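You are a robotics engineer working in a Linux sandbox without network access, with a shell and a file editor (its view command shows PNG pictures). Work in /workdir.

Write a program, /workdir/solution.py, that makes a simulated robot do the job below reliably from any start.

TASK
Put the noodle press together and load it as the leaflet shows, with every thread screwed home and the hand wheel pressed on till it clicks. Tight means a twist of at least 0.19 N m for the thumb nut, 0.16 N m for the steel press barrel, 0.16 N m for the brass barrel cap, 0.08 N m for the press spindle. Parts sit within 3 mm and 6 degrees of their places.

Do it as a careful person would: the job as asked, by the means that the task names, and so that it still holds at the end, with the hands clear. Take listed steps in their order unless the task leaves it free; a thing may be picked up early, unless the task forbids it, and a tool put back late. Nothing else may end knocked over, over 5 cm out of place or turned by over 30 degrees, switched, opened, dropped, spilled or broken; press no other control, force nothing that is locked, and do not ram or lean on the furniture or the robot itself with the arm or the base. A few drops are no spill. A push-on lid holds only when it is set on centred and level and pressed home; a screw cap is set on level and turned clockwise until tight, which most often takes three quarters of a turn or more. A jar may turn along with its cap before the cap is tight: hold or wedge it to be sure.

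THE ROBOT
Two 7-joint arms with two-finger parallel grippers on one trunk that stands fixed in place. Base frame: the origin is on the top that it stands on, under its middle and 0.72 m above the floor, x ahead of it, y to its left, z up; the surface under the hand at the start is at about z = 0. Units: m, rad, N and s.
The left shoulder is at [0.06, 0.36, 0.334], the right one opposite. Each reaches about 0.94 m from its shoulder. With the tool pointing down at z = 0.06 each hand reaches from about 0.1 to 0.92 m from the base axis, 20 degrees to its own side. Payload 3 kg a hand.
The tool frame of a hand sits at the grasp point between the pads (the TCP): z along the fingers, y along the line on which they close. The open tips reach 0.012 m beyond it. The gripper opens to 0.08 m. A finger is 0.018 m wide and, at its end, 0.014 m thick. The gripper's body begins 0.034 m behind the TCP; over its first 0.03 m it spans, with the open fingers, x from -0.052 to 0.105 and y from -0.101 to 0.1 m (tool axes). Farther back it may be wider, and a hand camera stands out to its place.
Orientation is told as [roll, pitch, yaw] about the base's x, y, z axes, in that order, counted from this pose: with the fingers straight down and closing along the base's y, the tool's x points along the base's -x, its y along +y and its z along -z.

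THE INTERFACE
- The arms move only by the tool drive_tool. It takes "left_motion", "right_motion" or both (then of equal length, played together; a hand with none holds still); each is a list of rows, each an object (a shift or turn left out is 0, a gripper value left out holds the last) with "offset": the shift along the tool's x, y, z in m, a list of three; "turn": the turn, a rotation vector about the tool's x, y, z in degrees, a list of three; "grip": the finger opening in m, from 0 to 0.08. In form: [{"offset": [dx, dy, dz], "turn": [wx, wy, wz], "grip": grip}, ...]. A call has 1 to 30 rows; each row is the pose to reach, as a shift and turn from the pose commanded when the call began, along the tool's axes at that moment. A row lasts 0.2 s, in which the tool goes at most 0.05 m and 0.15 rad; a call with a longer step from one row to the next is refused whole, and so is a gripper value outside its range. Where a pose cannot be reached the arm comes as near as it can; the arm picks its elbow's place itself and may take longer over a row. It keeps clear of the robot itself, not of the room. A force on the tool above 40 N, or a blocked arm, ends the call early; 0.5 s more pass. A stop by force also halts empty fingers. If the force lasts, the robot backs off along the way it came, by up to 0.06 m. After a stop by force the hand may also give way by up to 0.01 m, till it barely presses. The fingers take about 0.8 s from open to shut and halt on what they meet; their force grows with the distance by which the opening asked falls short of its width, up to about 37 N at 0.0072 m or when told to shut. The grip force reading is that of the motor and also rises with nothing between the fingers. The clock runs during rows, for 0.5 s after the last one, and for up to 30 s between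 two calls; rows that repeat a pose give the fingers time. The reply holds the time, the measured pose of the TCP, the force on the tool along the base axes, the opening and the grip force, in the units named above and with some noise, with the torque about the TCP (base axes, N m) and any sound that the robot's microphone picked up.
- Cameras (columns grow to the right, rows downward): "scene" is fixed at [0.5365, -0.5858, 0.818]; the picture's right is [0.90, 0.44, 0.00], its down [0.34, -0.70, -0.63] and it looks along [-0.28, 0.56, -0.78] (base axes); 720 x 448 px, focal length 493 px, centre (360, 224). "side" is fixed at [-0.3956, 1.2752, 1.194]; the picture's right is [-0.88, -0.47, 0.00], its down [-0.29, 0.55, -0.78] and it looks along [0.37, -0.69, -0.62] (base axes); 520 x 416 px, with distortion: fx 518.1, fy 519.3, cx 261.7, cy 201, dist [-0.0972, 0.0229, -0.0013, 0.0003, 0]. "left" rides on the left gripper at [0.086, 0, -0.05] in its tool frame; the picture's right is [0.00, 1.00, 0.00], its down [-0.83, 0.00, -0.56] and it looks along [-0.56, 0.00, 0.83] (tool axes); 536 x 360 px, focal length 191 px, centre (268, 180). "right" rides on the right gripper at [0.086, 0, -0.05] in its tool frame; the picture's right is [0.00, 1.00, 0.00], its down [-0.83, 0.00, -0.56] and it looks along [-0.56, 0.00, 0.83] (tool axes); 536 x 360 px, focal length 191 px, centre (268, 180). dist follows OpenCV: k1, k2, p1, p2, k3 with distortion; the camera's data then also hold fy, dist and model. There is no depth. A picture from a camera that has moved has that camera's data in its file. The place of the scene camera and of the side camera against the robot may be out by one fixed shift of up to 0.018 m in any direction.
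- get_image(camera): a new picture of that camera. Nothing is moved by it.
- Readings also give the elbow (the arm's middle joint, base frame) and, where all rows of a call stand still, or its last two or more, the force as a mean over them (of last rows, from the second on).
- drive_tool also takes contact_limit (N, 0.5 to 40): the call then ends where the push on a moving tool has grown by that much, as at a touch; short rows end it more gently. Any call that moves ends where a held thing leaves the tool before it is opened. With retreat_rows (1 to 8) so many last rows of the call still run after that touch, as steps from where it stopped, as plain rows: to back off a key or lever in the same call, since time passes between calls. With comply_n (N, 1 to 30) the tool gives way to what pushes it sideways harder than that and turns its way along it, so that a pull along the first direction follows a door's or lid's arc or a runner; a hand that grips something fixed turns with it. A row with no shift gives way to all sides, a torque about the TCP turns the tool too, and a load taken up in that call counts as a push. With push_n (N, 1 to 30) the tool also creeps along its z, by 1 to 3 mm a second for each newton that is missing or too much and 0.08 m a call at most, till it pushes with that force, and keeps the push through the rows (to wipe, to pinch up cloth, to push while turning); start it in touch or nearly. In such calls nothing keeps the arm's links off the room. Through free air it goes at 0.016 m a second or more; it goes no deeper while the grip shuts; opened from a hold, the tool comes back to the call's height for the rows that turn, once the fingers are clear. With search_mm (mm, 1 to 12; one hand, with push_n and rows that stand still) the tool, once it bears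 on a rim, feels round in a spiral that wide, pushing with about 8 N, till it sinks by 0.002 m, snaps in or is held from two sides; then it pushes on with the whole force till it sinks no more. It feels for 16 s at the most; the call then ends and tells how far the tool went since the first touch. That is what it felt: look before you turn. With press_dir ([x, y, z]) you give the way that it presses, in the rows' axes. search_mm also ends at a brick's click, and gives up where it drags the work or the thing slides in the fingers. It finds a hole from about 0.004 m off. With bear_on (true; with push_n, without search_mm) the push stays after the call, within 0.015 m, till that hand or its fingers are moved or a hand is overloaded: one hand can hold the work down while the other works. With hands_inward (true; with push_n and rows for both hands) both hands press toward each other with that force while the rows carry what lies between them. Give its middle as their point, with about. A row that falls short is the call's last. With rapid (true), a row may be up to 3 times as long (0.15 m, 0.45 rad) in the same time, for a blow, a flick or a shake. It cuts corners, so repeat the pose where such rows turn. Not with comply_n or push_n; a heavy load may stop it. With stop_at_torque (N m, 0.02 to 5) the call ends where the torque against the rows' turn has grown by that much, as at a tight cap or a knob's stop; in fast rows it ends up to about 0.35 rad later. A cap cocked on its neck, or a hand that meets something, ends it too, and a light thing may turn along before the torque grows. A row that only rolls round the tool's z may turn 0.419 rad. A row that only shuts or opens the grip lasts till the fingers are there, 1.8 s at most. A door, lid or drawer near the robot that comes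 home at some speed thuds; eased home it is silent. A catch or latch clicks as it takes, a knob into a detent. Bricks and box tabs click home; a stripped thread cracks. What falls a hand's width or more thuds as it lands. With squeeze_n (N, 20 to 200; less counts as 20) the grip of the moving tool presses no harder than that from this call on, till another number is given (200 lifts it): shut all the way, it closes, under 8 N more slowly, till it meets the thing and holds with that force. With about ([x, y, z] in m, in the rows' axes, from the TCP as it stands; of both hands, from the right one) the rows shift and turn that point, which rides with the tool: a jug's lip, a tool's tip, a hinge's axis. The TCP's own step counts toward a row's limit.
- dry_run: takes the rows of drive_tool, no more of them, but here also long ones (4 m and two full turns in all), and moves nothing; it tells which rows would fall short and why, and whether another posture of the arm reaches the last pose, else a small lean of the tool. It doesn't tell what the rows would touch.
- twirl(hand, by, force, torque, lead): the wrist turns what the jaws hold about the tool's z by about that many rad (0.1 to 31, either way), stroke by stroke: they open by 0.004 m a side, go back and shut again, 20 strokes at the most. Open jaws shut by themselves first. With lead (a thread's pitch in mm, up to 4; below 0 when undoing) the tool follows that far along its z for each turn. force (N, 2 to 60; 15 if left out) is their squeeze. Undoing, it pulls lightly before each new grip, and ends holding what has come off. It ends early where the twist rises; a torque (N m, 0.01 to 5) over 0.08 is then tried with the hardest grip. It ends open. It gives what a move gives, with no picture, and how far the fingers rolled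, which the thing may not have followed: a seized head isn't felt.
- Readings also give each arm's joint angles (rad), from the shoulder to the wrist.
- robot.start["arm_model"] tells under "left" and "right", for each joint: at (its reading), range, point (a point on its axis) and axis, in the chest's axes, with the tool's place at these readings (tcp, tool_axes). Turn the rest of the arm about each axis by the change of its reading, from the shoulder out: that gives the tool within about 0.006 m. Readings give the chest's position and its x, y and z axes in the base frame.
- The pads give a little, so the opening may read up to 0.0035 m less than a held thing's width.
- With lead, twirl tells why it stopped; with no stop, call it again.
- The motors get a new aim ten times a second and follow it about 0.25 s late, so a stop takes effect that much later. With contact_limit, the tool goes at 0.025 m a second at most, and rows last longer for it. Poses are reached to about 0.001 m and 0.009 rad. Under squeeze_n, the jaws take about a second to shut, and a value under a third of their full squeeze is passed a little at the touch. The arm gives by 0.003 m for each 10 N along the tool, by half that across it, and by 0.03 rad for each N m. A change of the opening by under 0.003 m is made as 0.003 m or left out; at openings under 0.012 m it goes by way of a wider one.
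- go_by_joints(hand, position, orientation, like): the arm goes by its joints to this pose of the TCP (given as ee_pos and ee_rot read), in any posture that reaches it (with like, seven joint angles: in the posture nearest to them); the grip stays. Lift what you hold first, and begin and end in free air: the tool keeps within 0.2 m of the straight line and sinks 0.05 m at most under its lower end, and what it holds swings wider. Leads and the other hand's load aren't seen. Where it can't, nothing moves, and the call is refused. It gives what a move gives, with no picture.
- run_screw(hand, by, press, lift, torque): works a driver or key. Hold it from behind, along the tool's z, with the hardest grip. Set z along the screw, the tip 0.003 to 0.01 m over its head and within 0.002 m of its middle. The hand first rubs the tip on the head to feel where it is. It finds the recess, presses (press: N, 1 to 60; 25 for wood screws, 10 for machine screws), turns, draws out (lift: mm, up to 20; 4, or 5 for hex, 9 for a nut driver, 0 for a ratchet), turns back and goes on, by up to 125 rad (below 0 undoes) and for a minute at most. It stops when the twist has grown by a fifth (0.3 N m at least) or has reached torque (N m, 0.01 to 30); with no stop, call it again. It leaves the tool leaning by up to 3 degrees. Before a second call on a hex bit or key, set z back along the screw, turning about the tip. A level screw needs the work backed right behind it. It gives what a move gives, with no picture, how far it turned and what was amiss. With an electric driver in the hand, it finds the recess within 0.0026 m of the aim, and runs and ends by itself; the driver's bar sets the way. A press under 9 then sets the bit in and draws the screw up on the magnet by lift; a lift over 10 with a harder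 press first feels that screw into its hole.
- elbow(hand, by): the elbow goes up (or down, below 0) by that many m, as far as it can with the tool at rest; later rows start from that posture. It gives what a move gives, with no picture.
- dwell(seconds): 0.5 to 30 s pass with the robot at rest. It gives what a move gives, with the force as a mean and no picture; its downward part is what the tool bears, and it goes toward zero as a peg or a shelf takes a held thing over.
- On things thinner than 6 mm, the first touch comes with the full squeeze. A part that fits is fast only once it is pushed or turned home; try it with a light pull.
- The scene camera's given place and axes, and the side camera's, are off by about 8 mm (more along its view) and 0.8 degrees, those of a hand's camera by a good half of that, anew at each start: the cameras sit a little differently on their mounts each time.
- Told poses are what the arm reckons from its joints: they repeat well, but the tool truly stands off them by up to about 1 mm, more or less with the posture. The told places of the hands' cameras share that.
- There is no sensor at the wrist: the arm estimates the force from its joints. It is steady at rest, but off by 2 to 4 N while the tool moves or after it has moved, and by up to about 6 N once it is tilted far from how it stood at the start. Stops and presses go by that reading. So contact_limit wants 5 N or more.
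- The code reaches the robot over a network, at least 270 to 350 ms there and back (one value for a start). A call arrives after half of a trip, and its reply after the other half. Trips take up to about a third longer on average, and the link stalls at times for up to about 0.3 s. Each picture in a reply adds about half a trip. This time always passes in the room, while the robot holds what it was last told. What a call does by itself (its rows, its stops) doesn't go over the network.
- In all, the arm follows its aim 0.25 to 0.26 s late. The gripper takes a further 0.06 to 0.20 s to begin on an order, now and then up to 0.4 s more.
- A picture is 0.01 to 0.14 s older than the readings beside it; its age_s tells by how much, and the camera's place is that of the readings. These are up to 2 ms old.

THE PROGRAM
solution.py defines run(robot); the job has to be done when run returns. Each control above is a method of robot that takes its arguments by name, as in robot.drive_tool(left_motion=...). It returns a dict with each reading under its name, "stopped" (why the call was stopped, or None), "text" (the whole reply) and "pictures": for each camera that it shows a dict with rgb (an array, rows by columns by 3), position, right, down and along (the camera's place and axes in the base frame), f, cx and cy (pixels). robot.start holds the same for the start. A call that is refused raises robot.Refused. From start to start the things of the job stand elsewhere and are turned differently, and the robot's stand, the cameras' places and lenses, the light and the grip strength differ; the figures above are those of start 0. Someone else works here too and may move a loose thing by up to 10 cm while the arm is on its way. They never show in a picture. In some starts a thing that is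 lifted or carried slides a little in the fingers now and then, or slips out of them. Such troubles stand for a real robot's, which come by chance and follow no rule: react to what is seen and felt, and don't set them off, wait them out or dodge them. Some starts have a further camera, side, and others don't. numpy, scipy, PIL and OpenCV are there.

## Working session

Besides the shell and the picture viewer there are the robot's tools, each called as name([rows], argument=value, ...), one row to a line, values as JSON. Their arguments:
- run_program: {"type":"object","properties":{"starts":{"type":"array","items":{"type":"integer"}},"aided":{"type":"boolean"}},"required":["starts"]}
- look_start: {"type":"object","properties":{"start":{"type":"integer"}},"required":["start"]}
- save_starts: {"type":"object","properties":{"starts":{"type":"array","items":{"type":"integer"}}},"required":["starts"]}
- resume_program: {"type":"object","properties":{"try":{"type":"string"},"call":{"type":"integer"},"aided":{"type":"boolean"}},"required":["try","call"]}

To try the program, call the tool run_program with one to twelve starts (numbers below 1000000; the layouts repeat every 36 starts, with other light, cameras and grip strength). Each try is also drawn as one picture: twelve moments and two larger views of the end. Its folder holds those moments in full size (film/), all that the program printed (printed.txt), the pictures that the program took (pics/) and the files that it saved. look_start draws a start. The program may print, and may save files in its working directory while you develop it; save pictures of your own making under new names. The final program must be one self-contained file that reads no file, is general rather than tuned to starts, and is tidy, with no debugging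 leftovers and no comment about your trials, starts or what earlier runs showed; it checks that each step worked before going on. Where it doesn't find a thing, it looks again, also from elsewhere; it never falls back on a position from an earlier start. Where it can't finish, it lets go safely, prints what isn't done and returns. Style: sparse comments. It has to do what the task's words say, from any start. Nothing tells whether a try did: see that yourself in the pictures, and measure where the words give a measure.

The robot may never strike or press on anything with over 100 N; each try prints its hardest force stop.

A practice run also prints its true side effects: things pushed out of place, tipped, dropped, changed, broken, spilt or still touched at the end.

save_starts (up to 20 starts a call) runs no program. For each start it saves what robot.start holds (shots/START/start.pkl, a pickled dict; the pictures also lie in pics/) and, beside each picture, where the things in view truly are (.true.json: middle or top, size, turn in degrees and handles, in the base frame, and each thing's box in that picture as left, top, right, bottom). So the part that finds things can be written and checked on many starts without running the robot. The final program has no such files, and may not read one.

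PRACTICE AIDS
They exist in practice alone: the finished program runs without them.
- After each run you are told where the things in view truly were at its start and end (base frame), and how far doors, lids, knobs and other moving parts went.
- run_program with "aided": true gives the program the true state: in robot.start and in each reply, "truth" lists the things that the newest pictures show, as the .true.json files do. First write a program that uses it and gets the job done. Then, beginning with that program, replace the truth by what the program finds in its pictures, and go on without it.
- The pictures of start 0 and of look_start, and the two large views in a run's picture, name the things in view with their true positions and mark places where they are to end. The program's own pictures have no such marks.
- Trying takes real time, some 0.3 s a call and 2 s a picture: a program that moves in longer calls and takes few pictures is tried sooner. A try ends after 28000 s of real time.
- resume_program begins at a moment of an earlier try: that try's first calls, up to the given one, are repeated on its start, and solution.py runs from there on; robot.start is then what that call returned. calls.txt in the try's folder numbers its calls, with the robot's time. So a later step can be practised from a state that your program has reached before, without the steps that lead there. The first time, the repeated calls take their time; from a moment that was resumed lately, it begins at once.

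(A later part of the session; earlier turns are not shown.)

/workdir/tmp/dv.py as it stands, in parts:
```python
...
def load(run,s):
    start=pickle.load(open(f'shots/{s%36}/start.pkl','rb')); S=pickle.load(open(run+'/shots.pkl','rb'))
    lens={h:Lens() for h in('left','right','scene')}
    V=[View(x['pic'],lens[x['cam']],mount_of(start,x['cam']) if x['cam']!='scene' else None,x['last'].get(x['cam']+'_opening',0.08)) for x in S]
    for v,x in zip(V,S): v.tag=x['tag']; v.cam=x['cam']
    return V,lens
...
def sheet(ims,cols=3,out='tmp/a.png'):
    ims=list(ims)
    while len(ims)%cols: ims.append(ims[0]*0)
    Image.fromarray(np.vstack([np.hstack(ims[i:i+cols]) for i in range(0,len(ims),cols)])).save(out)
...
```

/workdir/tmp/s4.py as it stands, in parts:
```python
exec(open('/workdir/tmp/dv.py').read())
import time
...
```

run_program(starts=[60,61,62,63,64,65,66,67,68,69,70,71])

```text
start 60: the program ran to its end; ended at 108 s after 79 calls; force stops 0; side effects: none; picture: runs/019_start60/film.png
truly, at the start (base frame, m): press leg middle [0.382, 0.323, 0.048], turned -93.0 degrees; press leg middle [0.379, 0.273, 0.048], turned -93.0 degrees; green catch dish middle [0.111, 0.049, 0.011], turned 94.0 degrees; blue press bridge middle [0.385, 0.054, 0.01], turned -88.0 degrees; pierced brass die middle [0.09, 0.231, 0.004], turned 124.0 degrees; red seal ring middle [0.162, -0.067, 0.004], turned 174.0 degrees; rice dough plug middle [0.32, -0.146, 0.017], turned 12.0 degrees; wooden piston middle [0.173, 0.149, 0.011], turned 100.0 degrees; thumb nut middle [0.246, 0.194, 0.008], turned 168.0 degrees; thumb nut middle [0.186, 0.205, 0.008], turned 136.0 degrees; steel press barrel middle [0.183, -0.149, 0.032], turned 12.0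 degrees; brass barrel cap middle [0.24, -0.267, 0.013], turned 61.0 degrees; press spindle middle [0.297, 0.302, 0.011], turned -135.0 degrees; black hand wheel middle [0.407, -0.236, 0.009], turned -175.0 degrees; leaflet middle [0.557, 0.052, 0.121], turned -91.0 degrees; pan support middle [0.307, 0.463, 0.048], turned 0.0 degrees
truly, at the end (base frame, m): press leg middle [0.382, 0.323, 0.048], turned -93.0 degrees; press leg middle [0.379, 0.273, 0.048], turned -93.0 degrees; green catch dish middle [0.111, 0.049, 0.011], turned 94.0 degrees; blue press bridge middle [0.385, 0.054, 0.01], turned -88.0 degrees; pierced brass die middle [0.09, 0.231, 0.004], turned 124.0 degrees; red seal ring middle [0.162, -0.067, 0.004], turned 174.0 degrees; rice dough plug middle [0.32, -0.146, 0.017], turned 12.0 degrees; wooden piston middle [0.173, 0.149, 0.011], turned 100.0 degrees; thumb nut middle [0.246, 0.194, 0.008], turned 168.0 degrees; thumb nut middle [0.186, 0.205, 0.008], turned 136.0 degrees; steel press barrel middle [0.183, -0.149, 0.032], turned 12.0 degrees; brass barrel cap middle [0.24, -0.267, 0.013], turned 61.0 degrees; press spindle middle [0.297, 0.302, 0.011], turned -135.0 degrees; black hand wheel middle [0.407, -0.236, 0.009], turned -175.0 degrees; pan support middle [0.307, 0.551, 0.048], turned 0.0 degrees; leaflet middle [0.539, 0.72, 0.121], turned -90.0 degrees
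park left True [357.7 697.2 295.2] [-0.45, -0.27, -0.39, 2.44, -0.13, 0.95, -0.7]
park right True [ 356.  -696.6  294.4] [-0.11, -0.34, -0.72, 2.44, -0.28, 0.97, -0.58]
park True
park True
== saved survey call 79 t 108.1

start 61: the program ran to its end; ended at 105 s after 78 calls; force stops 0; side effects: none; picture: runs/019_start61/film.png
truly, at the start (base frame, m): press leg middle [0.348, 0.167, 0.048], turned -75.0 degrees; press leg middle [0.36, 0.118, 0.048], turned -75.0 degrees; green catch dish middle [0.217, 0.066, 0.011], turned -132.0 degrees; blue press bridge middle [0.423, -0.126, 0.01], turned -88.0 degrees; pierced brass die middle [0.401, -0.448, 0.004], turned 70.0 degrees; red seal ring middle [0.091, -0.217, 0.004], turned -31.0 degrees; rice dough plug middle [0.371, -0.341, 0.017], turned -110.0 degrees; wooden piston middle [0.324, -0.406, 0.011], turned 140.0 degrees; thumb nut middle [0.18, -0.031, 0.008], turned -116.0 degrees; thumb nut middle [0.493, 0.108, 0.008], turned 83.0 degrees; steel press barrel middle [0.51, -0.427, 0.032], turned 179.0 degrees; brass barrel cap middle [0.241, -0.505, 0.013], turned 15.0 degrees; press spindle middle [0.207, 0.246, 0.011], turned 119.0 degrees; black hand wheel middle [0.334, -0.27, 0.009], turned 17.0 degrees; leaflet middle [0.614, -0.15, 0.121], turned -90.0 degrees; pan support middle [0.357, 0.269, 0.048], turned 0.0 degrees
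truly, at the end (base frame, m): press leg middle [0.348, 0.167, 0.048], turned -75.0 degrees; press leg middle [0.36, 0.118, 0.048], turned -75.0 degrees; green catch dish middle [0.217, 0.066, 0.011], turned -132.0 degrees; blue press bridge middle [0.423, -0.126, 0.01], turned -88.0 degrees; pierced brass die middle [0.401, -0.448, 0.004], turned 70.0 degrees; red seal ring middle [0.091, -0.217, 0.004], turned -31.0 degrees; rice dough plug middle [0.371, -0.341, 0.017], turned -110.0 degrees; wooden piston middle [0.324, -0.406, 0.011], turned 140.0 degrees; thumb nut middle [0.18, -0.031, 0.008], turned -116.0 degrees; thumb nut middle [0.493, 0.108, 0.008], turned 83.0 degrees; steel press barrel middle [0.51, -0.427, 0.032], turned 179.0 degrees; brass barrel cap middle [0.241, -0.505, 0.013], turned 15.0 degrees; press spindle middle [0.207, 0.246, 0.011], turned 119.0 degrees; black hand wheel middle [0.334, -0.27, 0.009], turned 17.0 degrees; burner frame middle [0.326, 0.57, 0.023], turned -90.0 degrees; small dough ball middle [0.22, -0.745, 0.021], turned -70.0 degrees
park right True [ 356.2 -697.5  293.7] [0.4, -0.66, -1.15, 2.41, -0.67, 1.13, -0.29]
park left True [356.4 697.4 294.3] [-0.27, -0.3, -0.56, 2.45, -0.18, 0.96, -0.66]
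park True
park True
== saved survey call 78 t 104.9

start 62: the program ran to its end; ended at 105 s after 78 calls; force stops 0; side effects: none; picture: runs/019_start62/film.png
truly, at the start (base frame, m): press leg middle [0.416, 0.283, 0.048], turned -67.0 degrees; press leg middle [0.435, 0.237, 0.048], turned -67.0 degrees; green catch dish middle [0.309, 0.22, 0.011], turned -79.0 degrees; blue press bridge middle [0.423, -0.006, 0.01], turned -88.0 degrees; pierced brass die middle [0.384, -0.158, 0.004], turned 15.0 degrees; red seal ring middle [0.19, 0.081, 0.004], turned 164.0 degrees; rice dough plug middle [0.451, -0.197, 0.017], turned -82.0 degrees; wooden piston middle [0.458, -0.264, 0.011], turned -178.0 degrees; thumb nut middle [0.077, 0.132, 0.008], turned -19.0 degrees; thumb nut middle [0.206, -0.047, 0.008], turned -78.0 degrees; steel press barrel middle [0.372, -0.34, 0.032], turned 89.0 degrees; brass barrel cap middle [0.297, -0.211, 0.013], turned 159.0 degrees; press spindle middle [0.243, -0.131, 0.011], turned -25.0 degrees; black hand wheel middle [0.257, -0.367, 0.009], turned -166.0 degrees; leg rack middle [0.435, 0.237, 0.011], turned -67.0 degrees; pan support middle [0.357, 0.369, 0.048], turned 0.0 degrees
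truly, at the end (base frame, m): press leg middle [0.416, 0.283, 0.048], turned -67.0 degrees; press leg middle [0.435, 0.237, 0.048], turned -67.0 degrees; green catch dish middle [0.309, 0.22, 0.011], turned -79.0 degrees; blue press bridge middle [0.423, -0.006, 0.01], turned -88.0 degrees; pierced brass die middle [0.384, -0.158, 0.004], turned 15.0 degrees; red seal ring middle [0.19, 0.081, 0.004], turned 164.0 degrees; rice dough plug middle [0.451, -0.197, 0.017], turned -82.0 degrees; wooden piston middle [0.458, -0.264, 0.011], turned -178.0 degrees; thumb nut middle [0.077, 0.132, 0.008], turned -19.0 degrees; thumb nut middle [0.206, -0.047, 0.008], turned -78.0 degrees; steel press barrel middle [0.372, -0.34, 0.032], turned 89.0 degrees; brass barrel cap middle [0.297, -0.211, 0.013], turned 159.0 degrees; press spindle middle [0.243, -0.131, 0.011], turned -25.0 degrees; black hand wheel middle [0.257, -0.367, 0.009], turned -166.0 degrees; burner frame middle [0.326, 0.67, 0.023], turned -90.0 degrees; small dough ball middle [0.22, -0.725, 0.021], turned -20.0 degrees
park right True [ 356.  -697.5  293.7] [-0.38, -0.28, -0.46, 2.45, -0.14, 0.95, -0.69]
park left True [356.4 697.7 294.6] [-0.47, -0.27, -0.38, 2.45, -0.12, 0.94, -0.72]
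park True
park True
== saved survey call 78 t 105.1

start 63: the program ran to its end; ended at 105 s after 79 calls; force stops 0; side effects: none; picture: runs/019_start63/film.png
truly, at the start (base frame, m): press leg middle [0.365, 0.3, 0.048], turned -90.0 degrees; press leg middle [0.365, 0.25, 0.048], turned -90.0 degrees; green catch dish middle [0.098, 0.224, 0.011], turned -65.0 degrees; blue press bridge middle [0.383, 0.051, 0.01], turned -91.0 degrees; pierced brass die middle [0.18, -0.132, 0.004], turned 107.0 degrees; red seal ring middle [0.414, -0.245, 0.004], turned 123.0 degrees; rice dough plug middle [0.161, -0.244, 0.017], turned 55.0 degrees; wooden piston middle [0.297, -0.314, 0.011], turned -5.0 degrees; thumb nut middle [0.153, 0.113, 0.008], turned 145.0 degrees; thumb nut middle [0.298, 0.312, 0.008], turned 44.0 degrees; steel press barrel middle [0.326, -0.14, 0.032], turned 65.0 degrees; brass barrel cap middle [0.116, -0.008, 0.013], turned 88.0 degrees; press spindle middle [0.253, 0.191, 0.011], turned 98.0 degrees; black hand wheel middle [0.502, -0.25, 0.009], turned -104.0 degrees; leaflet middle [0.56, 0.024, 0.121], turned -92.0 degrees; pan support middle [0.307, 0.419, 0.048], turned 0.0 degrees
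truly, at the end (base frame, m): press leg middle [0.365, 0.3, 0.048], turned -90.0 degrees; press leg middle [0.365, 0.25, 0.048], turned -90.0 degrees; green catch dish middle [0.098, 0.224, 0.011], turned -65.0 degrees; blue press bridge middle [0.383, 0.051, 0.01], turned -91.0 degrees; pierced brass die middle [0.18, -0.132, 0.004], turned 107.0 degrees; red seal ring middle [0.414, -0.245, 0.004], turned 123.0 degrees; rice dough plug middle [0.161, -0.244, 0.017], turned 55.0 degrees; wooden piston middle [0.297, -0.314, 0.011], turned -5.0 degrees; thumb nut middle [0.153, 0.113, 0.008], turned 145.0 degrees; thumb nut middle [0.298, 0.312, 0.008], turned 44.0 degrees; steel press barrel middle [0.326, -0.14, 0.032], turned 65.0 degrees; brass barrel cap middle [0.116, -0.008, 0.013], turned 88.0 degrees; press spindle middle [0.253, 0.191, 0.011], turned 98.0 degrees; black hand wheel middle [0.502, -0.25, 0.009], turned -104.0 degrees; pan support middle [0.307, 0.551, 0.048], turned 0.0 degrees; leaflet middle [0.539, 0.72, 0.121], turned -90.0 degrees
park left True [356.9 697.  295.2] [-0.38, -0.28, -0.46, 2.45, -0.15, 0.95, -0.69]
park right True [ 356.7 -697.4  294.2] [-0.23, -0.3, -0.6, 2.45, -0.21, 0.95, -0.64]
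park True
park True
== saved survey call 79 t 104.6

start 64: the program ran to its end; ended at 109 s after 78 calls; force stops 0; side effects: none; picture: runs/019_start64/film.png
truly, at the start (base frame, m): press leg middle [0.414, 0.241, 0.048], turned -120.0 degrees; press leg middle [0.389, 0.198, 0.048], turned -120.0 degrees; green catch dish middle [0.2, 0.252, 0.011], turned -160.0 degrees; blue press bridge middle [0.426, -0.015, 0.01], turned -89.0 degrees; pierced brass die middle [0.36, -0.262, 0.004], turned 99.0 degrees; red seal ring middle [0.196, -0.173, 0.004], turned -62.0 degrees; rice dough plug middle [0.075, -0.141, 0.017], turned -93.0 degrees; wooden piston middle [0.448, -0.165, 0.011], turned 180.0 degrees; thumb nut middle [0.409, 0.319, 0.008], turned 87.0 degrees; thumb nut middle [0.197, 0.022, 0.008], turned -94.0 degrees; steel press barrel middle [0.388, -0.352, 0.032], turned 161.0 degrees; brass barrel cap middle [0.165, -0.045, 0.013], turned -152.0 degrees; press spindle middle [0.518, 0.359, 0.011], turned 4.0 degrees; black hand wheel middle [0.52, -0.314, 0.009], turned 102.0 degrees; leaflet middle [0.605, -0.003, 0.121], turned -92.0 degrees; pan support middle [0.357, 0.369, 0.048], turned 0.0 degrees
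truly, at the end (base frame, m): press leg middle [0.414, 0.241, 0.048], turned -120.0 degrees; press leg middle [0.389, 0.198, 0.048], turned -120.0 degrees; green catch dish middle [0.2, 0.252, 0.011], turned -160.0 degrees; blue press bridge middle [0.426, -0.015, 0.01], turned -89.0 degrees; pierced brass die middle [0.36, -0.262, 0.004], turned 99.0 degrees; red seal ring middle [0.196, -0.173, 0.004], turned -62.0 degrees; rice dough plug middle [0.075, -0.141, 0.017], turned -93.0 degrees; wooden piston middle [0.448, -0.165, 0.011], turned 180.0 degrees; thumb nut middle [0.409, 0.319, 0.008], turned 87.0 degrees; thumb nut middle [0.197, 0.022, 0.008], turned -94.0 degrees; steel press barrel middle [0.388, -0.352, 0.032], turned 161.0 degrees; brass barrel cap middle [0.165, -0.045, 0.013], turned -152.0 degrees; press spindle middle [0.518, 0.359, 0.011], turned 4.0 degrees; black hand wheel middle [0.52, -0.314, 0.009], turned 102.0 degrees; burner frame middle [0.326, 0.67, 0.023], turned -90.0 degrees; small dough ball middle [0.22, -0.725, 0.021], turned -20.0 degrees
park left True [356.2 697.8 293.8] [-0.36, -0.28, -0.48, 2.45, -0.15, 0.95, -0.69]
park right True [ 358.  -697.   294.6] [-0.28, -0.29, -0.56, 2.44, -0.18, 0.95, -0.66]
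park True
park True
== saved survey call 78 t 108.9

start 65: the program ran to its end; ended at 105 s after 78 calls; force stops 0; side effects: none; picture: runs/019_start65/film.png
truly, at the start (base frame, m): press leg middle [0.426, 0.177, 0.048], turned -94.0 degrees; press leg middle [0.423, 0.127, 0.048], turned -94.0 degrees; green catch dish middle [0.168, -0.073, 0.011], turned -116.0 degrees; blue press bridge middle [0.425, -0.076, 0.01], turned -90.0 degrees; pierced brass die middle [0.358, -0.377, 0.004], turned 17.0 degrees; red seal ring middle [0.232, -0.189, 0.004], turned 173.0 degrees; rice dough plug middle [0.311, -0.493, 0.017], turned -79.0 degrees; wooden piston middle [0.267, -0.269, 0.011], turned 178.0 degrees; thumb nut middle [0.353, 0.192, 0.008], turned 72.0 degrees; thumb nut middle [0.085, 0.2, 0.008], turned 39.0 degrees; steel press barrel middle [0.253, -0.344, 0.032], turned 154.0 degrees; brass barrel cap middle [0.368, -0.287, 0.013], turned -4.0 degrees; press spindle middle [0.533, 0.157, 0.011], turned 179.0 degrees; black hand wheel middle [0.13, -0.224, 0.009], turned 35.0 degrees; leaflet middle [0.615, -0.152, 0.121], turned -93.0 degrees; pan support middle [0.357, 0.269, 0.048], turned 0.0 degrees
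truly, at the end (base frame, m): press leg middle [0.426, 0.177, 0.048], turned -94.0 degrees; press leg middle [0.423, 0.127, 0.048], turned -94.0 degrees; green catch dish middle [0.168, -0.073, 0.011], turned -116.0 degrees; blue press bridge middle [0.425, -0.076, 0.01], turned -90.0 degrees; pierced brass die middle [0.358, -0.377, 0.004], turned 17.0 degrees; red seal ring middle [0.232, -0.189, 0.004], turned 173.0 degrees; rice dough plug middle [0.311, -0.493, 0.017], turned -79.0 degrees; wooden piston middle [0.267, -0.269, 0.011], turned 178.0 degrees; thumb nut middle [0.353, 0.192, 0.008], turned 72.0 degrees; thumb nut middle [0.085, 0.2, 0.008], turned 39.0 degrees; steel press barrel middle [0.253, -0.344, 0.032], turned 154.0 degrees; brass barrel cap middle [0.368, -0.287, 0.013], turned -4.0 degrees; press spindle middle [0.533, 0.157, 0.011], turned 179.0 degrees; black hand wheel middle [0.13, -0.224, 0.009], turned 35.0 degrees; burner frame middle [0.326, 0.57, 0.023], turned -90.0 degrees; small dough ball middle [0.22, -0.745, 0.021], turned -70.0 degrees
park right True [ 356.  -697.5  294. ] [-0.33, -0.28, -0.51, 2.44, -0.17, 0.96, -0.67]
park left True [357.  697.7 294.9] [-0.3, -0.29, -0.54, 2.44, -0.18, 0.96, -0.67]
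park True
park True
== saved survey call 78 t 104.9

start 66: the program ran to its end; ended at 109 s after 78 calls; force stops 0; side effects: none; picture: runs/019_start66/film.png
truly, at the start (base frame, m): press leg middle [0.436, 0.238, 0.048], turned -93.0 degrees; press leg middle [0.434, 0.188, 0.048], turned -93.0 degrees; green catch dish middle [0.285, 0.203, 0.011], turned -113.0 degrees; blue press bridge middle [0.434, -0.02, 0.01], turned -94.0 degrees; pierced brass die middle [0.247, -0.179, 0.004], turned 73.0 degrees; red seal ring middle [0.262, -0.257, 0.004], turned 56.0 degrees; rice dough plug middle [0.433, -0.252, 0.017], turned 81.0 degrees; wooden piston middle [0.189, -0.063, 0.011], turned 109.0 degrees; thumb nut middle [0.17, 0.089, 0.008], turned 127.0 degrees; thumb nut middle [0.252, 0.3, 0.008], turned -121.0 degrees; steel press barrel middle [0.333, -0.334, 0.032], turned 86.0 degrees; brass barrel cap middle [0.327, -0.133, 0.013], turned 5.0 degrees; press spindle middle [0.478, 0.347, 0.011], turned -138.0 degrees; black hand wheel middle [0.125, -0.179, 0.009], turned 162.0 degrees; leaflet middle [0.608, -0.022, 0.121], turned -89.0 degrees; pan support middle [0.357, 0.369, 0.048], turned 0.0 degrees
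truly, at the end (base frame, m): press leg middle [0.436, 0.238, 0.048], turned -93.0 degrees; press leg middle [0.434, 0.188, 0.048], turned -93.0 degrees; green catch dish middle [0.285, 0.203, 0.011], turned -113.0 degrees; blue press bridge middle [0.434, -0.02, 0.01], turned -94.0 degrees; pierced brass die middle [0.247, -0.179, 0.004], turned 73.0 degrees; red seal ring middle [0.262, -0.257, 0.004], turned 56.0 degrees; rice dough plug middle [0.433, -0.252, 0.017], turned 81.0 degrees; wooden piston middle [0.189, -0.063, 0.011], turned 109.0 degrees; thumb nut middle [0.17, 0.089, 0.008], turned 127.0 degrees; thumb nut middle [0.252, 0.3, 0.008], turned -121.0 degrees; steel press barrel middle [0.333, -0.334, 0.032], turned 86.0 degrees; brass barrel cap middle [0.327, -0.133, 0.013], turned 5.0 degrees; press spindle middle [0.478, 0.347, 0.011], turned -138.0 degrees; black hand wheel middle [0.125, -0.179, 0.009], turned 162.0 degrees; burner frame middle [0.326, 0.67, 0.023], turned -90.0 degrees; small dough ball middle [0.22, -0.725, 0.021], turned -20.0 degrees
park left True [356.6 697.7 294.3] [-0.33, -0.28, -0.51, 2.44, -0.17, 0.95, -0.68]
park right True [ 357.1 -697.1  293.6] [-0.34, -0.28, -0.49, 2.45, -0.17, 0.94, -0.67]
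park True
park True
== saved survey call 78 t 108.4

start 67: the program ran to its end; ended at 109 s after 79 calls; force stops 0; side effects: none; picture: runs/019_start67/film.png
truly, at the start (base frame, m): press leg middle [0.393, -0.055, 0.048], turned -90.0 degrees; press leg middle [0.392, -0.105, 0.048], turned -90.0 degrees; green catch dish middle [0.211, -0.147, 0.011], turned 144.0 degrees; blue press bridge middle [0.413, -0.349, 0.01], turned 59.0 degrees; pierced brass die middle [0.161, -0.253, 0.004], turned 90.0 degrees; red seal ring middle [0.08, -0.499, 0.004], turned -96.0 degrees; rice dough plug middle [0.285, -0.451, 0.017], turned -21.0 degrees; wooden piston middle [0.139, -0.617, 0.011], turned 143.0 degrees; thumb nut middle [0.476, 0.003, 0.008], turned 24.0 degrees; thumb nut middle [0.569, -0.117, 0.008], turned -165.0 degrees; steel press barrel middle [0.309, -0.69, 0.032], turned 19.0 degrees; brass barrel cap middle [0.366, -0.545, 0.013], turned -145.0 degrees; press spindle middle [0.159, -0.009, 0.011], turned 176.0 degrees; black hand wheel middle [0.282, -0.565, 0.009], turned 98.0 degrees; pan support middle [0.357, 0.069, 0.048], turned 0.0 degrees; leg rack middle [0.392, -0.105, 0.011], turned -90.0 degrees
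truly, at the end (base frame, m): press leg middle [0.393, -0.055, 0.048], turned -90.0 degrees; press leg middle [0.392, -0.105, 0.048], turned -90.0 degrees; green catch dish middle [0.211, -0.147, 0.011], turned 144.0 degrees; blue press bridge middle [0.413, -0.349, 0.01], turned 59.0 degrees; pierced brass die middle [0.161, -0.253, 0.004], turned 90.0 degrees; red seal ring middle [0.08, -0.499, 0.004], turned -96.0 degrees; rice dough plug middle [0.285, -0.451, 0.017], turned -21.0 degrees; wooden piston middle [0.139, -0.617, 0.011], turned 143.0 degrees; thumb nut middle [0.476, 0.003, 0.008], turned 24.0 degrees; thumb nut middle [0.569, -0.117, 0.008], turned -165.0 degrees; steel press barrel middle [0.309, -0.69, 0.032], turned 19.0 degrees; brass barrel cap middle [0.366, -0.545, 0.013], turned -145.0 degrees; press spindle middle [0.159, -0.009, 0.011], turned 176.0 degrees; black hand wheel middle [0.282, -0.565, 0.009], turned 98.0 degrees; small dough ball middle [0.22, -0.945, 0.021], turned -70.0 degrees; burner frame middle [0.326, 0.37, 0.023], turned -90.0 degrees
park right True [ 356.5 -697.6  295.1] [0.13, -0.42, -0.94, 2.43, -0.4, 1.01, -0.48]
park left True [356.1 697.2 295.4] [-1.1, -0.26, 0.25, 2.45, 0.07, 0.94, -0.85]
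park True
park True
== saved survey call 79 t 108.7

start 68: the program ran to its end; ended at 110 s after 78 calls; force stops 0; side effects: none; picture: runs/019_start68/film.png
truly, at the start (base frame, m): press leg middle [0.389, 0.153, 0.048], turned -88.0 degrees; press leg middle [0.391, 0.103, 0.048], turned -88.0 degrees; green catch dish middle [0.179, -0.135, 0.011], turned -103.0 degrees; blue press bridge middle [0.186, 0.07, 0.01], turned -96.0 degrees; pierced brass die middle [0.432, -0.078, 0.004], turned -18.0 degrees; red seal ring middle [0.404, -0.244, 0.004], turned -37.0 degrees; rice dough plug middle [0.269, -0.259, 0.017], turned 85.0 degrees; wooden piston middle [0.435, -0.487, 0.011], turned 68.0 degrees; thumb nut middle [0.509, 0.223, 0.008], turned 174.0 degrees; thumb nut middle [0.312, 0.021, 0.008], turned -86.0 degrees; steel press barrel middle [0.308, -0.36, 0.032], turned 62.0 degrees; brass barrel cap middle [0.185, -0.445, 0.013], turned 12.0 degrees; press spindle middle [0.527, 0.141, 0.011], turned -132.0 degrees; black hand wheel middle [0.428, -0.385, 0.009], turned -144.0 degrees; leaflet middle [0.609, -0.161, 0.121], turned -93.0 degrees; pan support middle [0.357, 0.269, 0.048], turned 0.0 degrees
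truly, at the end (base frame, m): press leg middle [0.389, 0.153, 0.048], turned -88.0 degrees; press leg middle [0.391, 0.103, 0.048], turned -88.0 degrees; green catch dish middle [0.179, -0.135, 0.011], turned -103.0 degrees; blue press bridge middle [0.186, 0.07, 0.01], turned -96.0 degrees; pierced brass die middle [0.432, -0.078, 0.004], turned -18.0 degrees; red seal ring middle [0.404, -0.244, 0.004], turned -37.0 degrees; rice dough plug middle [0.269, -0.259, 0.017], turned 85.0 degrees; wooden piston middle [0.435, -0.487, 0.011], turned 68.0 degrees; thumb nut middle [0.509, 0.223, 0.008], turned 174.0 degrees; thumb nut middle [0.312, 0.021, 0.008], turned -86.0 degrees; steel press barrel middle [0.308, -0.36, 0.032], turned 62.0 degrees; brass barrel cap middle [0.185, -0.445, 0.013], turned 12.0 degrees; press spindle middle [0.527, 0.141, 0.011], turned -132.0 degrees; black hand wheel middle [0.428, -0.385, 0.009], turned -144.0 degrees; burner frame middle [0.326, 0.57, 0.023], turned -90.0 degrees; small dough ball middle [0.22, -0.745, 0.021], turned -70.0 degrees
park right True [ 358.1 -697.   294.9] [-0.35, -0.28, -0.49, 2.44, -0.16, 0.95, -0.68]
park left True [357.3 697.1 294.2] [-0.33, -0.28, -0.5, 2.44, -0.17, 0.95, -0.67]
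park True
park True
== saved survey call 78 t 110.3

start 69: the program ran to its end; ended at 110 s after 78 calls; force stops 0; side effects: none; picture: runs/019_start69/film.png
truly, at the start (base frame, m): press leg middle [0.419, 0.28, 0.048], turned -82.0 degrees; press leg middle [0.426, 0.23, 0.048], turned -82.0 degrees; green catch dish middle [0.159, -0.005, 0.011], turned -54.0 degrees; blue press bridge middle [0.443, 0.039, 0.01], turned -102.0 degrees; pierced brass die middle [0.255, -0.221, 0.004], turned -88.0 degrees; red seal ring middle [0.105, -0.192, 0.004], turned -162.0 degrees; rice dough plug middle [0.241, -0.322, 0.017], turned -59.0 degrees; wooden piston middle [0.363, -0.373, 0.011], turned -18.0 degrees; thumb nut middle [0.296, 0.251, 0.008], turned -156.0 degrees; thumb nut middle [0.197, 0.246, 0.008], turned -18.0 degrees; steel press barrel middle [0.44, -0.261, 0.032], turned -152.0 degrees; brass barrel cap middle [0.278, -0.132, 0.013], turned 136.0 degrees; press spindle middle [0.224, 0.157, 0.011], turned 94.0 degrees; black hand wheel middle [0.416, -0.157, 0.009], turned 167.0 degrees; leaflet middle [0.621, -0.048, 0.121], turned -90.0 degrees; pan support middle [0.357, 0.369, 0.048], turned 0.0 degrees
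truly, at the end (base frame, m): press leg middle [0.419, 0.28, 0.048], turned -82.0 degrees; press leg middle [0.426, 0.23, 0.048], turned -82.0 degrees; green catch dish middle [0.159, -0.005, 0.011], turned -54.0 degrees; blue press bridge middle [0.443, 0.039, 0.01], turned -102.0 degrees; pierced brass die middle [0.255, -0.221, 0.004], turned -88.0 degrees; red seal ring middle [0.105, -0.192, 0.004], turned -162.0 degrees; rice dough plug middle [0.241, -0.322, 0.017], turned -59.0 degrees; wooden piston middle [0.363, -0.373, 0.011], turned -18.0 degrees; thumb nut middle [0.296, 0.251, 0.008], turned -156.0 degrees; thumb nut middle [0.197, 0.246, 0.008], turned -18.0 degrees; steel press barrel middle [0.44, -0.261, 0.032], turned -152.0 degrees; brass barrel cap middle [0.278, -0.132, 0.013], turned 136.0 degrees; press spindle middle [0.224, 0.157, 0.011], turned 94.0 degrees; black hand wheel middle [0.416, -0.157, 0.009], turned 167.0 degrees; burner frame middle [0.326, 0.67, 0.023], turned -90.0 degrees; small dough ball middle [0.22, -0.725, 0.021], turned -20.0 degrees
    drive_tool  ['head pan, tilt: [-0.002, 1.148]']
    drive_tool  ['head pan, tilt: [-0.002, 1.148]']
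    drive_tool  ['head pan, tilt: [-0.002, 1.148]']
park left True [356.2 697.1 294.5] [-0.33, -0.29, -0.51, 2.45, -0.16, 0.95, -0.68]
    drive_tool  ['head pan, tilt: [-0.002, 1.148]']
park right True [ 356.9 -697.3  293.5] [-0.23, -0.3, -0.6, 2.45, -0.21, 0.95, -0.64]
    drive_tool  ['head pan, tilt: [-0.002, 1.148]']
    drive_tool  ['head pan, tilt: [-0.002, 1.148]']
    drive_tool  ['head pan, tilt: [-0.002, 1.148]']
    drive_tool  ['head pan, tilt: [-0.002, 1.148]']
    drive_tool  ['head pan, tilt: [-0.002, 1.148]']
    drive_tool  ['head pan, tilt: [-0.002, 1.148]']
    drive_tool  ['head pan, tilt: [-0.002, 1.148]']
    drive_tool  ['head pan, tilt: [-0.002, 1.148]']
    drive_tool  ['head pan, tilt: [-0.002, 1.148]']
    drive_tool  ['head pan, tilt: [-0.002, 1.148]']
    drive_tool  ['head pan, tilt: [-0.002, 1.148]']
    drive_tool  ['head pan, tilt: [-0.002, 1.148]']
    drive_tool  ['head pan, tilt: [-0.002, 1.148]']
    drive_tool  ['head pan, tilt: [-0.002, 1.148]']
    drive_tool  ['head pan, tilt: [-0.002, 1.148]']
    drive_tool  ['head pan, tilt: [-0.002, 1.148]']
    drive_tool  ['head pan, tilt: [-0.002, 1.148]']
    drive_tool  ['head pan, tilt: [-0.002, 1.148]']
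    drive_tool  ['head pan, tilt: [-0.002, 1.148]']
park True
    drive_tool  ['head pan, tilt: [-0.002, 1.148]']
    drive_tool  ['head pan, tilt: [-0.002, 1.148]']
    drive_tool  ['head pan, tilt: [-0.002, 1.148]']
    drive_tool  ['head pan, tilt: [-0.002, 1.148]']
    drive_tool  ['head pan, tilt: [-0.002, 1.148]']
    drive_tool  ['head pan, tilt: [-0.002, 1.148]']
    drive_tool  ['head pan, tilt: [-0.002, 1.148]']
    drive_tool  ['head pan, tilt: [-0.002, 1.148]']
    drive_tool  ['head pan, tilt: [-0.002, 1.148]']
    drive_tool  ['head pan, tilt: [-0.002, 1.148]']
    drive_tool  ['head pan, tilt: [-0.002, 1.148]']
    drive_tool  ['head pan, tilt: [-0.002, 1.148]']
    drive_tool  ['head pan, tilt: [-0.002, 1.148]']
    drive_tool  ['head pan, tilt: [-0.002, 1.148]']
    drive_tool  ['head pan, tilt: [-0.002, 1.148]']
    drive_tool  ['head pan, tilt: [-0.002, 1.148]']
    drive_tool  ['head pan, tilt: [-0.002, 1.148]']
    drive_tool  ['head pan, tilt: [-0.002, 1.148]']
    drive_tool  ['head pan, tilt: [-0.002, 1.148]']
park True
== saved survey call 78 t 110.0

start 70: the program ran to its end; ended at 106 s after 78 calls; force stops 0; side effects: none; picture: runs/019_start70/film.png
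truly, at the start (base frame, m): press leg middle [0.445, 0.225, 0.048], turned -86.0 degrees; press leg middle [0.448, 0.175, 0.048], turned -86.0 degrees; green catch dish middle [0.213, 0.191, 0.011], turned -53.0 degrees; blue press bridge middle [0.438, -0.032, 0.01], turned -90.0 degrees; pierced brass die middle [0.284, -0.187, 0.004], turned -89.0 degrees; red seal ring middle [0.173, -0.278, 0.004], turned 33.0 degrees; rice dough plug middle [0.286, -0.257, 0.017], turned 158.0 degrees; wooden piston middle [0.101, -0.116, 0.011], turned 75.0 degrees; thumb nut middle [0.369, 0.117, 0.008], turned 146.0 degrees; thumb nut middle [0.312, 0.084, 0.008], turned 40.0 degrees; steel press barrel middle [0.227, -0.44, 0.032], turned 45.0 degrees; brass barrel cap middle [0.162, -0.042, 0.013], turned -10.0 degrees; press spindle middle [0.375, -0.197, 0.011], turned -23.0 degrees; black hand wheel middle [0.476, -0.37, 0.009], turned -129.0 degrees; leg rack middle [0.448, 0.175, 0.011], turned -86.0 degrees; leaflet middle [0.614, -0.1, 0.121], turned -90.0 degrees
truly, at the end (base frame, m): press leg middle [0.445, 0.225, 0.048], turned -86.0 degrees; press leg middle [0.448, 0.175, 0.048], turned -86.0 degrees; green catch dish middle [0.213, 0.191, 0.011], turned -53.0 degrees; blue press bridge middle [0.438, -0.032, 0.01], turned -90.0 degrees; pierced brass die middle [0.284, -0.187, 0.004], turned -89.0 degrees; red seal ring middle [0.173, -0.278, 0.004], turned 33.0 degrees; rice dough plug middle [0.286, -0.257, 0.017], turned 158.0 degrees; wooden piston middle [0.101, -0.116, 0.011], turned 75.0 degrees; thumb nut middle [0.369, 0.117, 0.008], turned 146.0 degrees; thumb nut middle [0.312, 0.084, 0.008], turned 40.0 degrees; steel press barrel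 middle [0.227, -0.44, 0.032], turned 45.0 degrees; brass barrel cap middle [0.162, -0.042, 0.013], turned -10.0 degrees; press spindle middle [0.375, -0.197, 0.011], turned -23.0 degrees; black hand wheel middle [0.476, -0.37, 0.009], turned -129.0 degrees; burner frame middle [0.326, 0.62, 0.023], turned -90.0 degrees; small dough ball middle [0.22, -0.695, 0.021], turned -70.0 degrees
park right True [ 356.1 -697.9  294.2] [-0.32, -0.29, -0.52, 2.45, -0.17, 0.95, -0.67]
park left True [357.5 697.1 295. ] [-0.24, -0.3, -0.59, 2.44, -0.2, 0.96, -0.65]
park True
park True
== saved survey call 78 t 105.7

start 71: the program ran to its end; ended at 110 s after 79 calls; force stops 0; side effects: none; picture: runs/019_start71/film.png
truly, at the start (base frame, m): press leg middle [0.345, 0.384, 0.048], turned -68.0 degrees; press leg middle [0.363, 0.338, 0.048], turned -68.0 degrees; green catch dish middle [0.165, 0.169, 0.011], turned 34.0 degrees; blue press bridge middle [0.409, 0.067, 0.01], turned -91.0 degrees; pierced brass die middle [0.317, -0.041, 0.004], turned -49.0 degrees; red seal ring middle [0.282, -0.135, 0.004], turned -75.0 degrees; rice dough plug middle [0.195, -0.112, 0.017], turned 34.0 degrees; wooden piston middle [0.421, -0.061, 0.011], turned -142.0 degrees; thumb nut middle [0.254, 0.325, 0.008], turned -140.0 degrees; thumb nut middle [0.232, 0.263, 0.008], turned -103.0 degrees; steel press barrel middle [0.36, -0.145, 0.032], turned -76.0 degrees; brass barrel cap middle [0.409, -0.275, 0.013], turned 167.0 degrees; press spindle middle [0.273, 0.406, 0.011], turned -58.0 degrees; black hand wheel middle [0.201, -0.002, 0.009], turned -39.0 degrees; pan support middle [0.357, 0.557, 0.048], turned 0.0 degrees; pan support middle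 [0.357, 0.513, 0.048], turned 0.0 degrees
truly, at the end (base frame, m): press leg middle [0.345, 0.384, 0.048], turned -68.0 degrees; press leg middle [0.363, 0.338, 0.048], turned -68.0 degrees; green catch dish middle [0.165, 0.169, 0.011], turned 34.0 degrees; blue press bridge middle [0.409, 0.067, 0.01], turned -91.0 degrees; pierced brass die middle [0.317, -0.041, 0.004], turned -49.0 degrees; red seal ring middle [0.282, -0.135, 0.004], turned -75.0 degrees; rice dough plug middle [0.195, -0.112, 0.017], turned 34.0 degrees; wooden piston middle [0.421, -0.061, 0.011], turned -142.0 degrees; thumb nut middle [0.254, 0.325, 0.008], turned -140.0 degrees; thumb nut middle [0.232, 0.263, 0.008], turned -103.0 degrees; steel press barrel middle [0.36, -0.145, 0.032], turned -76.0 degrees; brass barrel cap middle [0.409, -0.275, 0.013], turned 167.0 degrees; press spindle middle [0.273, 0.406, 0.011], turned -58.0 degrees; black hand wheel middle [0.201, -0.002, 0.009], turned -39.0 degrees; pan support middle [0.357, 0.601, 0.048], turned 0.0 degrees; pan support middle [0.357, 0.557, 0.048], turned 0.0 degrees
park left True [357.4 697.8 294.9] [-0.63, -0.26, -0.21, 2.45, -0.07, 0.94, -0.74]
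park right True [ 356.  -697.4  295. ] [-0.28, -0.3, -0.56, 2.44, -0.19, 0.96, -0.65]
park True
park True
== saved survey call 79 t 110.1
```

```bash
cd /workdir && python - <<'E'
import pickle,glob
for f in sorted(glob.glob('runs/01[289]_start*/start.pkl'),key=lambda f:int(f.split('start')[1].split('/')[0])):
    s=pickle.load(open(f,'rb'))
    print(f.split('/')[1],[k for k in s if not k.startswith(('left_','right_'))][:9],{k:(v['rgb'].shape[:2],round(v['f'])) for k,v in s['pictures'].items()})
E
```

```text
012_start36 ['stopped', 'text', 't', 'chest position', 'chest axes', 'pictures', 'arm_model'] {'scene': ((448, 720), 467), 'right': ((360, 536), 191), 'left': ((360, 536), 191), 'side': ((416, 520), 433)}
012_start37 ['stopped', 'text', 't', 'chest position', 'chest axes', 'pictures', 'arm_model'] {'scene': ((448, 720), 615), 'right': ((360, 536), 191), 'left': ((360, 536), 191), 'side': ((416, 520), 418)}
012_start38 ['stopped', 'text', 't', 'chest position', 'chest axes', 'pictures', 'arm_model'] {'scene': ((448, 720), 449), 'right': ((360, 536), 191), 'left': ((360, 536), 191), 'side': ((416, 520), 518)}
012_start39 ['stopped', 'text', 't', 'chest position', 'chest axes', 'head pan, tilt', 'pictures', 'arm_model'] {'scene': ((448, 720), 372), 'right': ((360, 536), 191), 'left': ((360, 536), 191), 'side': ((416, 520), 445)}
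012_start40 ['stopped', 'text', 't', 'chest position', 'chest axes', 'pictures', 'arm_model'] {'scene': ((448, 720), 615), 'right': ((360, 536), 191), 'left': ((360, 536), 191), 'side': ((416, 520), 518)}
012_start41 ['stopped', 'text', 't', 'chest position', 'chest axes', 'pictures', 'arm_model'] {'scene': ((448, 720), 449), 'right': ((360, 536), 191), 'left': ((360, 536), 191), 'side': ((416, 520), 495)}
012_start42 ['stopped', 'text', 't', 'chest position', 'chest axes', 'head pan, tilt', 'pictures', 'arm_model'] {'scene': ((448, 720), 351), 'right': ((360, 536), 191), 'left': ((360, 536), 191), 'side': ((416, 520), 443)}
012_start43 ['stopped', 'text', 't', 'chest position', 'chest axes', 'pictures', 'arm_model'] {'scene': ((448, 720), 615), 'right': ((360, 536), 191), 'left': ((360, 536), 191), 'side': ((416, 520), 381)}
012_start44 ['stopped', 'text', 't', 'chest position', 'chest axes', 'pictures', 'arm_model'] {'scene': ((448, 720), 615), 'right': ((360, 536), 191), 'left': ((360, 536), 191), 'side': ((416, 520), 355)}
012_start45 ['stopped', 'text', 't', 'chest position', 'chest axes', 'pictures', 'arm_model'] {'scene': ((448, 720), 610), 'right': ((360, 536), 191), 'left': ((360, 536), 191), 'side': ((416, 520), 459)}
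012_start46 ['stopped', 'text', 't', 'chest position', 'chest axes', 'pictures', 'arm_model'] {'scene': ((448, 720), 589), 'right': ((360, 536), 191), 'left': ((360, 536), 191), 'side': ((416, 520), 422)}
012_start47 ['stopped', 'text', 't', 'chest position', 'chest axes', 'pictures', 'arm_model'] {'scene': ((448, 720), 615), 'right': ((360, 536), 191), 'left': ((360, 536), 191), 'side': ((416, 520), 509)}
018_start48 ['stopped', 'text', 't', 'chest position', 'chest axes', 'pictures', 'arm_model'] {'scene': ((448, 720), 513), 'right': ((360, 536), 191), 'left': ((360, 536), 191), 'side': ((416, 520), 476)}
018_start49 ['stopped', 'text', 't', 'chest position', 'chest axes', 'pictures', 'arm_model'] {'scene': ((448, 720), 433), 'right': ((360, 536), 191), 'left': ((360, 536), 191), 'side': ((416, 520), 498)}
018_start50 ['stopped', 'text', 't', 'chest position', 'chest axes', 'pictures', 'arm_model'] {'scene': ((448, 720), 522), 'right': ((360, 536), 191), 'left': ((360, 536), 191), 'side': ((416, 520), 480)}
018_start51 ['stopped', 'text', 't', 'chest position', 'chest axes', 'pictures', 'arm_model'] {'scene': ((448, 720), 545), 'right': ((360, 536), 191), 'left': ((360, 536), 191), 'side': ((416, 520), 443)}
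018_start52 ['stopped', 'text', 't', 'chest position', 'chest axes', 'pictures', 'arm_model'] {'scene': ((448, 720), 516), 'right': ((360, 536), 191), 'left': ((360, 536), 191), 'side': ((416, 520), 425)}
018_start53 ['stopped', 'text', 't', 'chest position', 'chest axes', 'pictures', 'arm_model'] {'scene': ((448, 720), 501), 'right': ((360, 536), 191), 'left': ((360, 536), 191), 'side': ((416, 520), 426)}
018_start54 ['stopped', 'text', 't', 'chest position', 'chest axes', 'pictures', 'arm_model'] {'scene': ((448, 720), 461), 'right': ((360, 536), 191), 'left': ((360, 536), 191), 'side': ((416, 520), 518)}
018_start55 ['stopped', 'text', 't', 'chest position', 'chest axes', 'head pan, tilt', 'pictures', 'arm_model'] {'scene': ((448, 720), 303), 'right': ((360, 536), 191), 'left': ((360, 536), 191), 'side': ((416, 520), 424)}
018_start56 ['stopped', 'text', 't', 'chest position', 'chest axes', 'pictures', 'arm_model'] {'scene': ((448, 720), 493), 'right': ((360, 536), 191), 'left': ((360, 536), 191), 'side': ((416, 520), 433)}
018_start57 ['stopped', 'text', 't', 'chest position', 'chest axes', 'pictures', 'arm_model'] {'scene': ((448, 720), 546), 'right': ((360, 536), 191), 'left': ((360, 536), 191), 'side': ((416, 520), 426)}
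018_start58 ['stopped', 'text', 't', 'chest position', 'chest axes', 'pictures', 'arm_model'] {'scene': ((448, 720), 484), 'right': ((360, 536), 191), 'left': ((360, 536), 191), 'side': ((416, 520), 495)}
018_start59 ['stopped', 'text', 't', 'chest position', 'chest axes', 'pictures', 'arm_model'] {'scene': ((448, 720), 540), 'right': ((360, 536), 191), 'left': ((360, 536), 191), 'side': ((416, 520), 400)}
019_start60 ['stopped', 'text', 't', 'chest position', 'chest axes', 'pictures', 'arm_model'] {'scene': ((448, 720), 505), 'right': ((360, 536), 191), 'left': ((360, 536), 191), 'side': ((416, 520), 467)}
019_start61 ['stopped', 'text', 't', 'chest position', 'chest axes', 'pictures', 'arm_model'] {'scene': ((448, 720), 553), 'right': ((360, 536), 191), 'left': ((360, 536), 191), 'side': ((416, 520), 518)}
019_start62 ['stopped', 'text', 't', 'chest position', 'chest axes', 'pictures', 'arm_model'] {'scene': ((448, 720), 462), 'right': ((360, 536), 191), 'left': ((360, 536), 191), 'side': ((416, 520), 518)}
019_start63 ['stopped', 'text', 't', 'chest position', 'chest axes', 'pictures', 'arm_model'] {'scene': ((448, 720), 498), 'right': ((360, 536), 191), 'left': ((360, 536), 191), 'side': ((416, 520), 435)}
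019_start64 ['stopped', 'text', 't', 'chest position', 'chest axes', 'pictures', 'arm_model'] {'scene': ((448, 720), 576), 'right': ((360, 536), 191), 'left': ((360, 536), 191), 'side': ((416, 520), 434)}
019_start65 ['stopped', 'text', 't', 'chest position', 'chest axes', 'pictures', 'arm_model'] {'scene': ((448, 720), 511), 'right': ((360, 536), 191), 'left': ((360, 536), 191), 'side': ((416, 520), 348)}
019_start66 ['stopped', 'text', 't', 'chest position', 'chest axes', 'pictures', 'arm_model'] {'scene': ((448, 720), 498), 'right': ((360, 536), 191), 'left': ((360, 536), 191), 'side': ((416, 520), 512)}
019_start67 ['stopped', 'text', 't', 'chest position', 'chest axes', 'pictures', 'arm_model'] {'scene': ((448, 720), 518), 'right': ((360, 536), 191), 'left': ((360, 536), 191), 'side': ((416, 520), 458)}
019_start68 ['stopped', 'text', 't', 'chest position', 'chest axes', 'pictures', 'arm_model'] {'scene': ((448, 720), 606), 'right': ((360, 536), 191), 'left': ((360, 536), 191), 'side': ((416, 520), 406)}
019_start69 ['stopped', 'text', 't', 'chest position', 'chest axes', 'head pan, tilt', 'pictures', 'arm_model'] {'scene': ((448, 720), 308), 'right': ((360, 536), 191), 'left': ((360, 536), 191), 'side': ((416, 520), 518)}
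019_start70 ['stopped', 'text', 't', 'chest position', 'chest axes', 'pictures', 'arm_model'] {'scene': ((448, 720), 615), 'right': ((360, 536), 191), 'left': ((360, 536), 191), 'side': ((416, 520), 518)}
019_start71 ['stopped', 'text', 't', 'chest position', 'chest axes', 'pictures', 'arm_model'] {'scene': ((448, 720), 432), 'right': ((360, 536), 191), 'left': ((360, 536), 191), 'side': ((416, 520), 454)}
```

```bash
cd /workdir
cat >> tmp/dv.py <<'E'
def run_of(s): return glob.glob(f'runs/01[289]_start{s}')[0]
E
cat > tmp/u1.py <<'E'
exec(open('/workdir/tmp/dv.py').read())
ims=[]
for s in range(36,72):
    S=pickle.load(open(run_of(s)+'/shots.pkl','rb')); ims.append(cv2.resize(S[10]['pic']['rgb'],(268,180),interpolation=cv2.INTER_AREA))
    cv2.putText(ims[-1],str(s),(3,15),0,0.5,(255,255,0))
sheet(ims,6)
E
python tmp/u1.py
```

```text
(no output)
```

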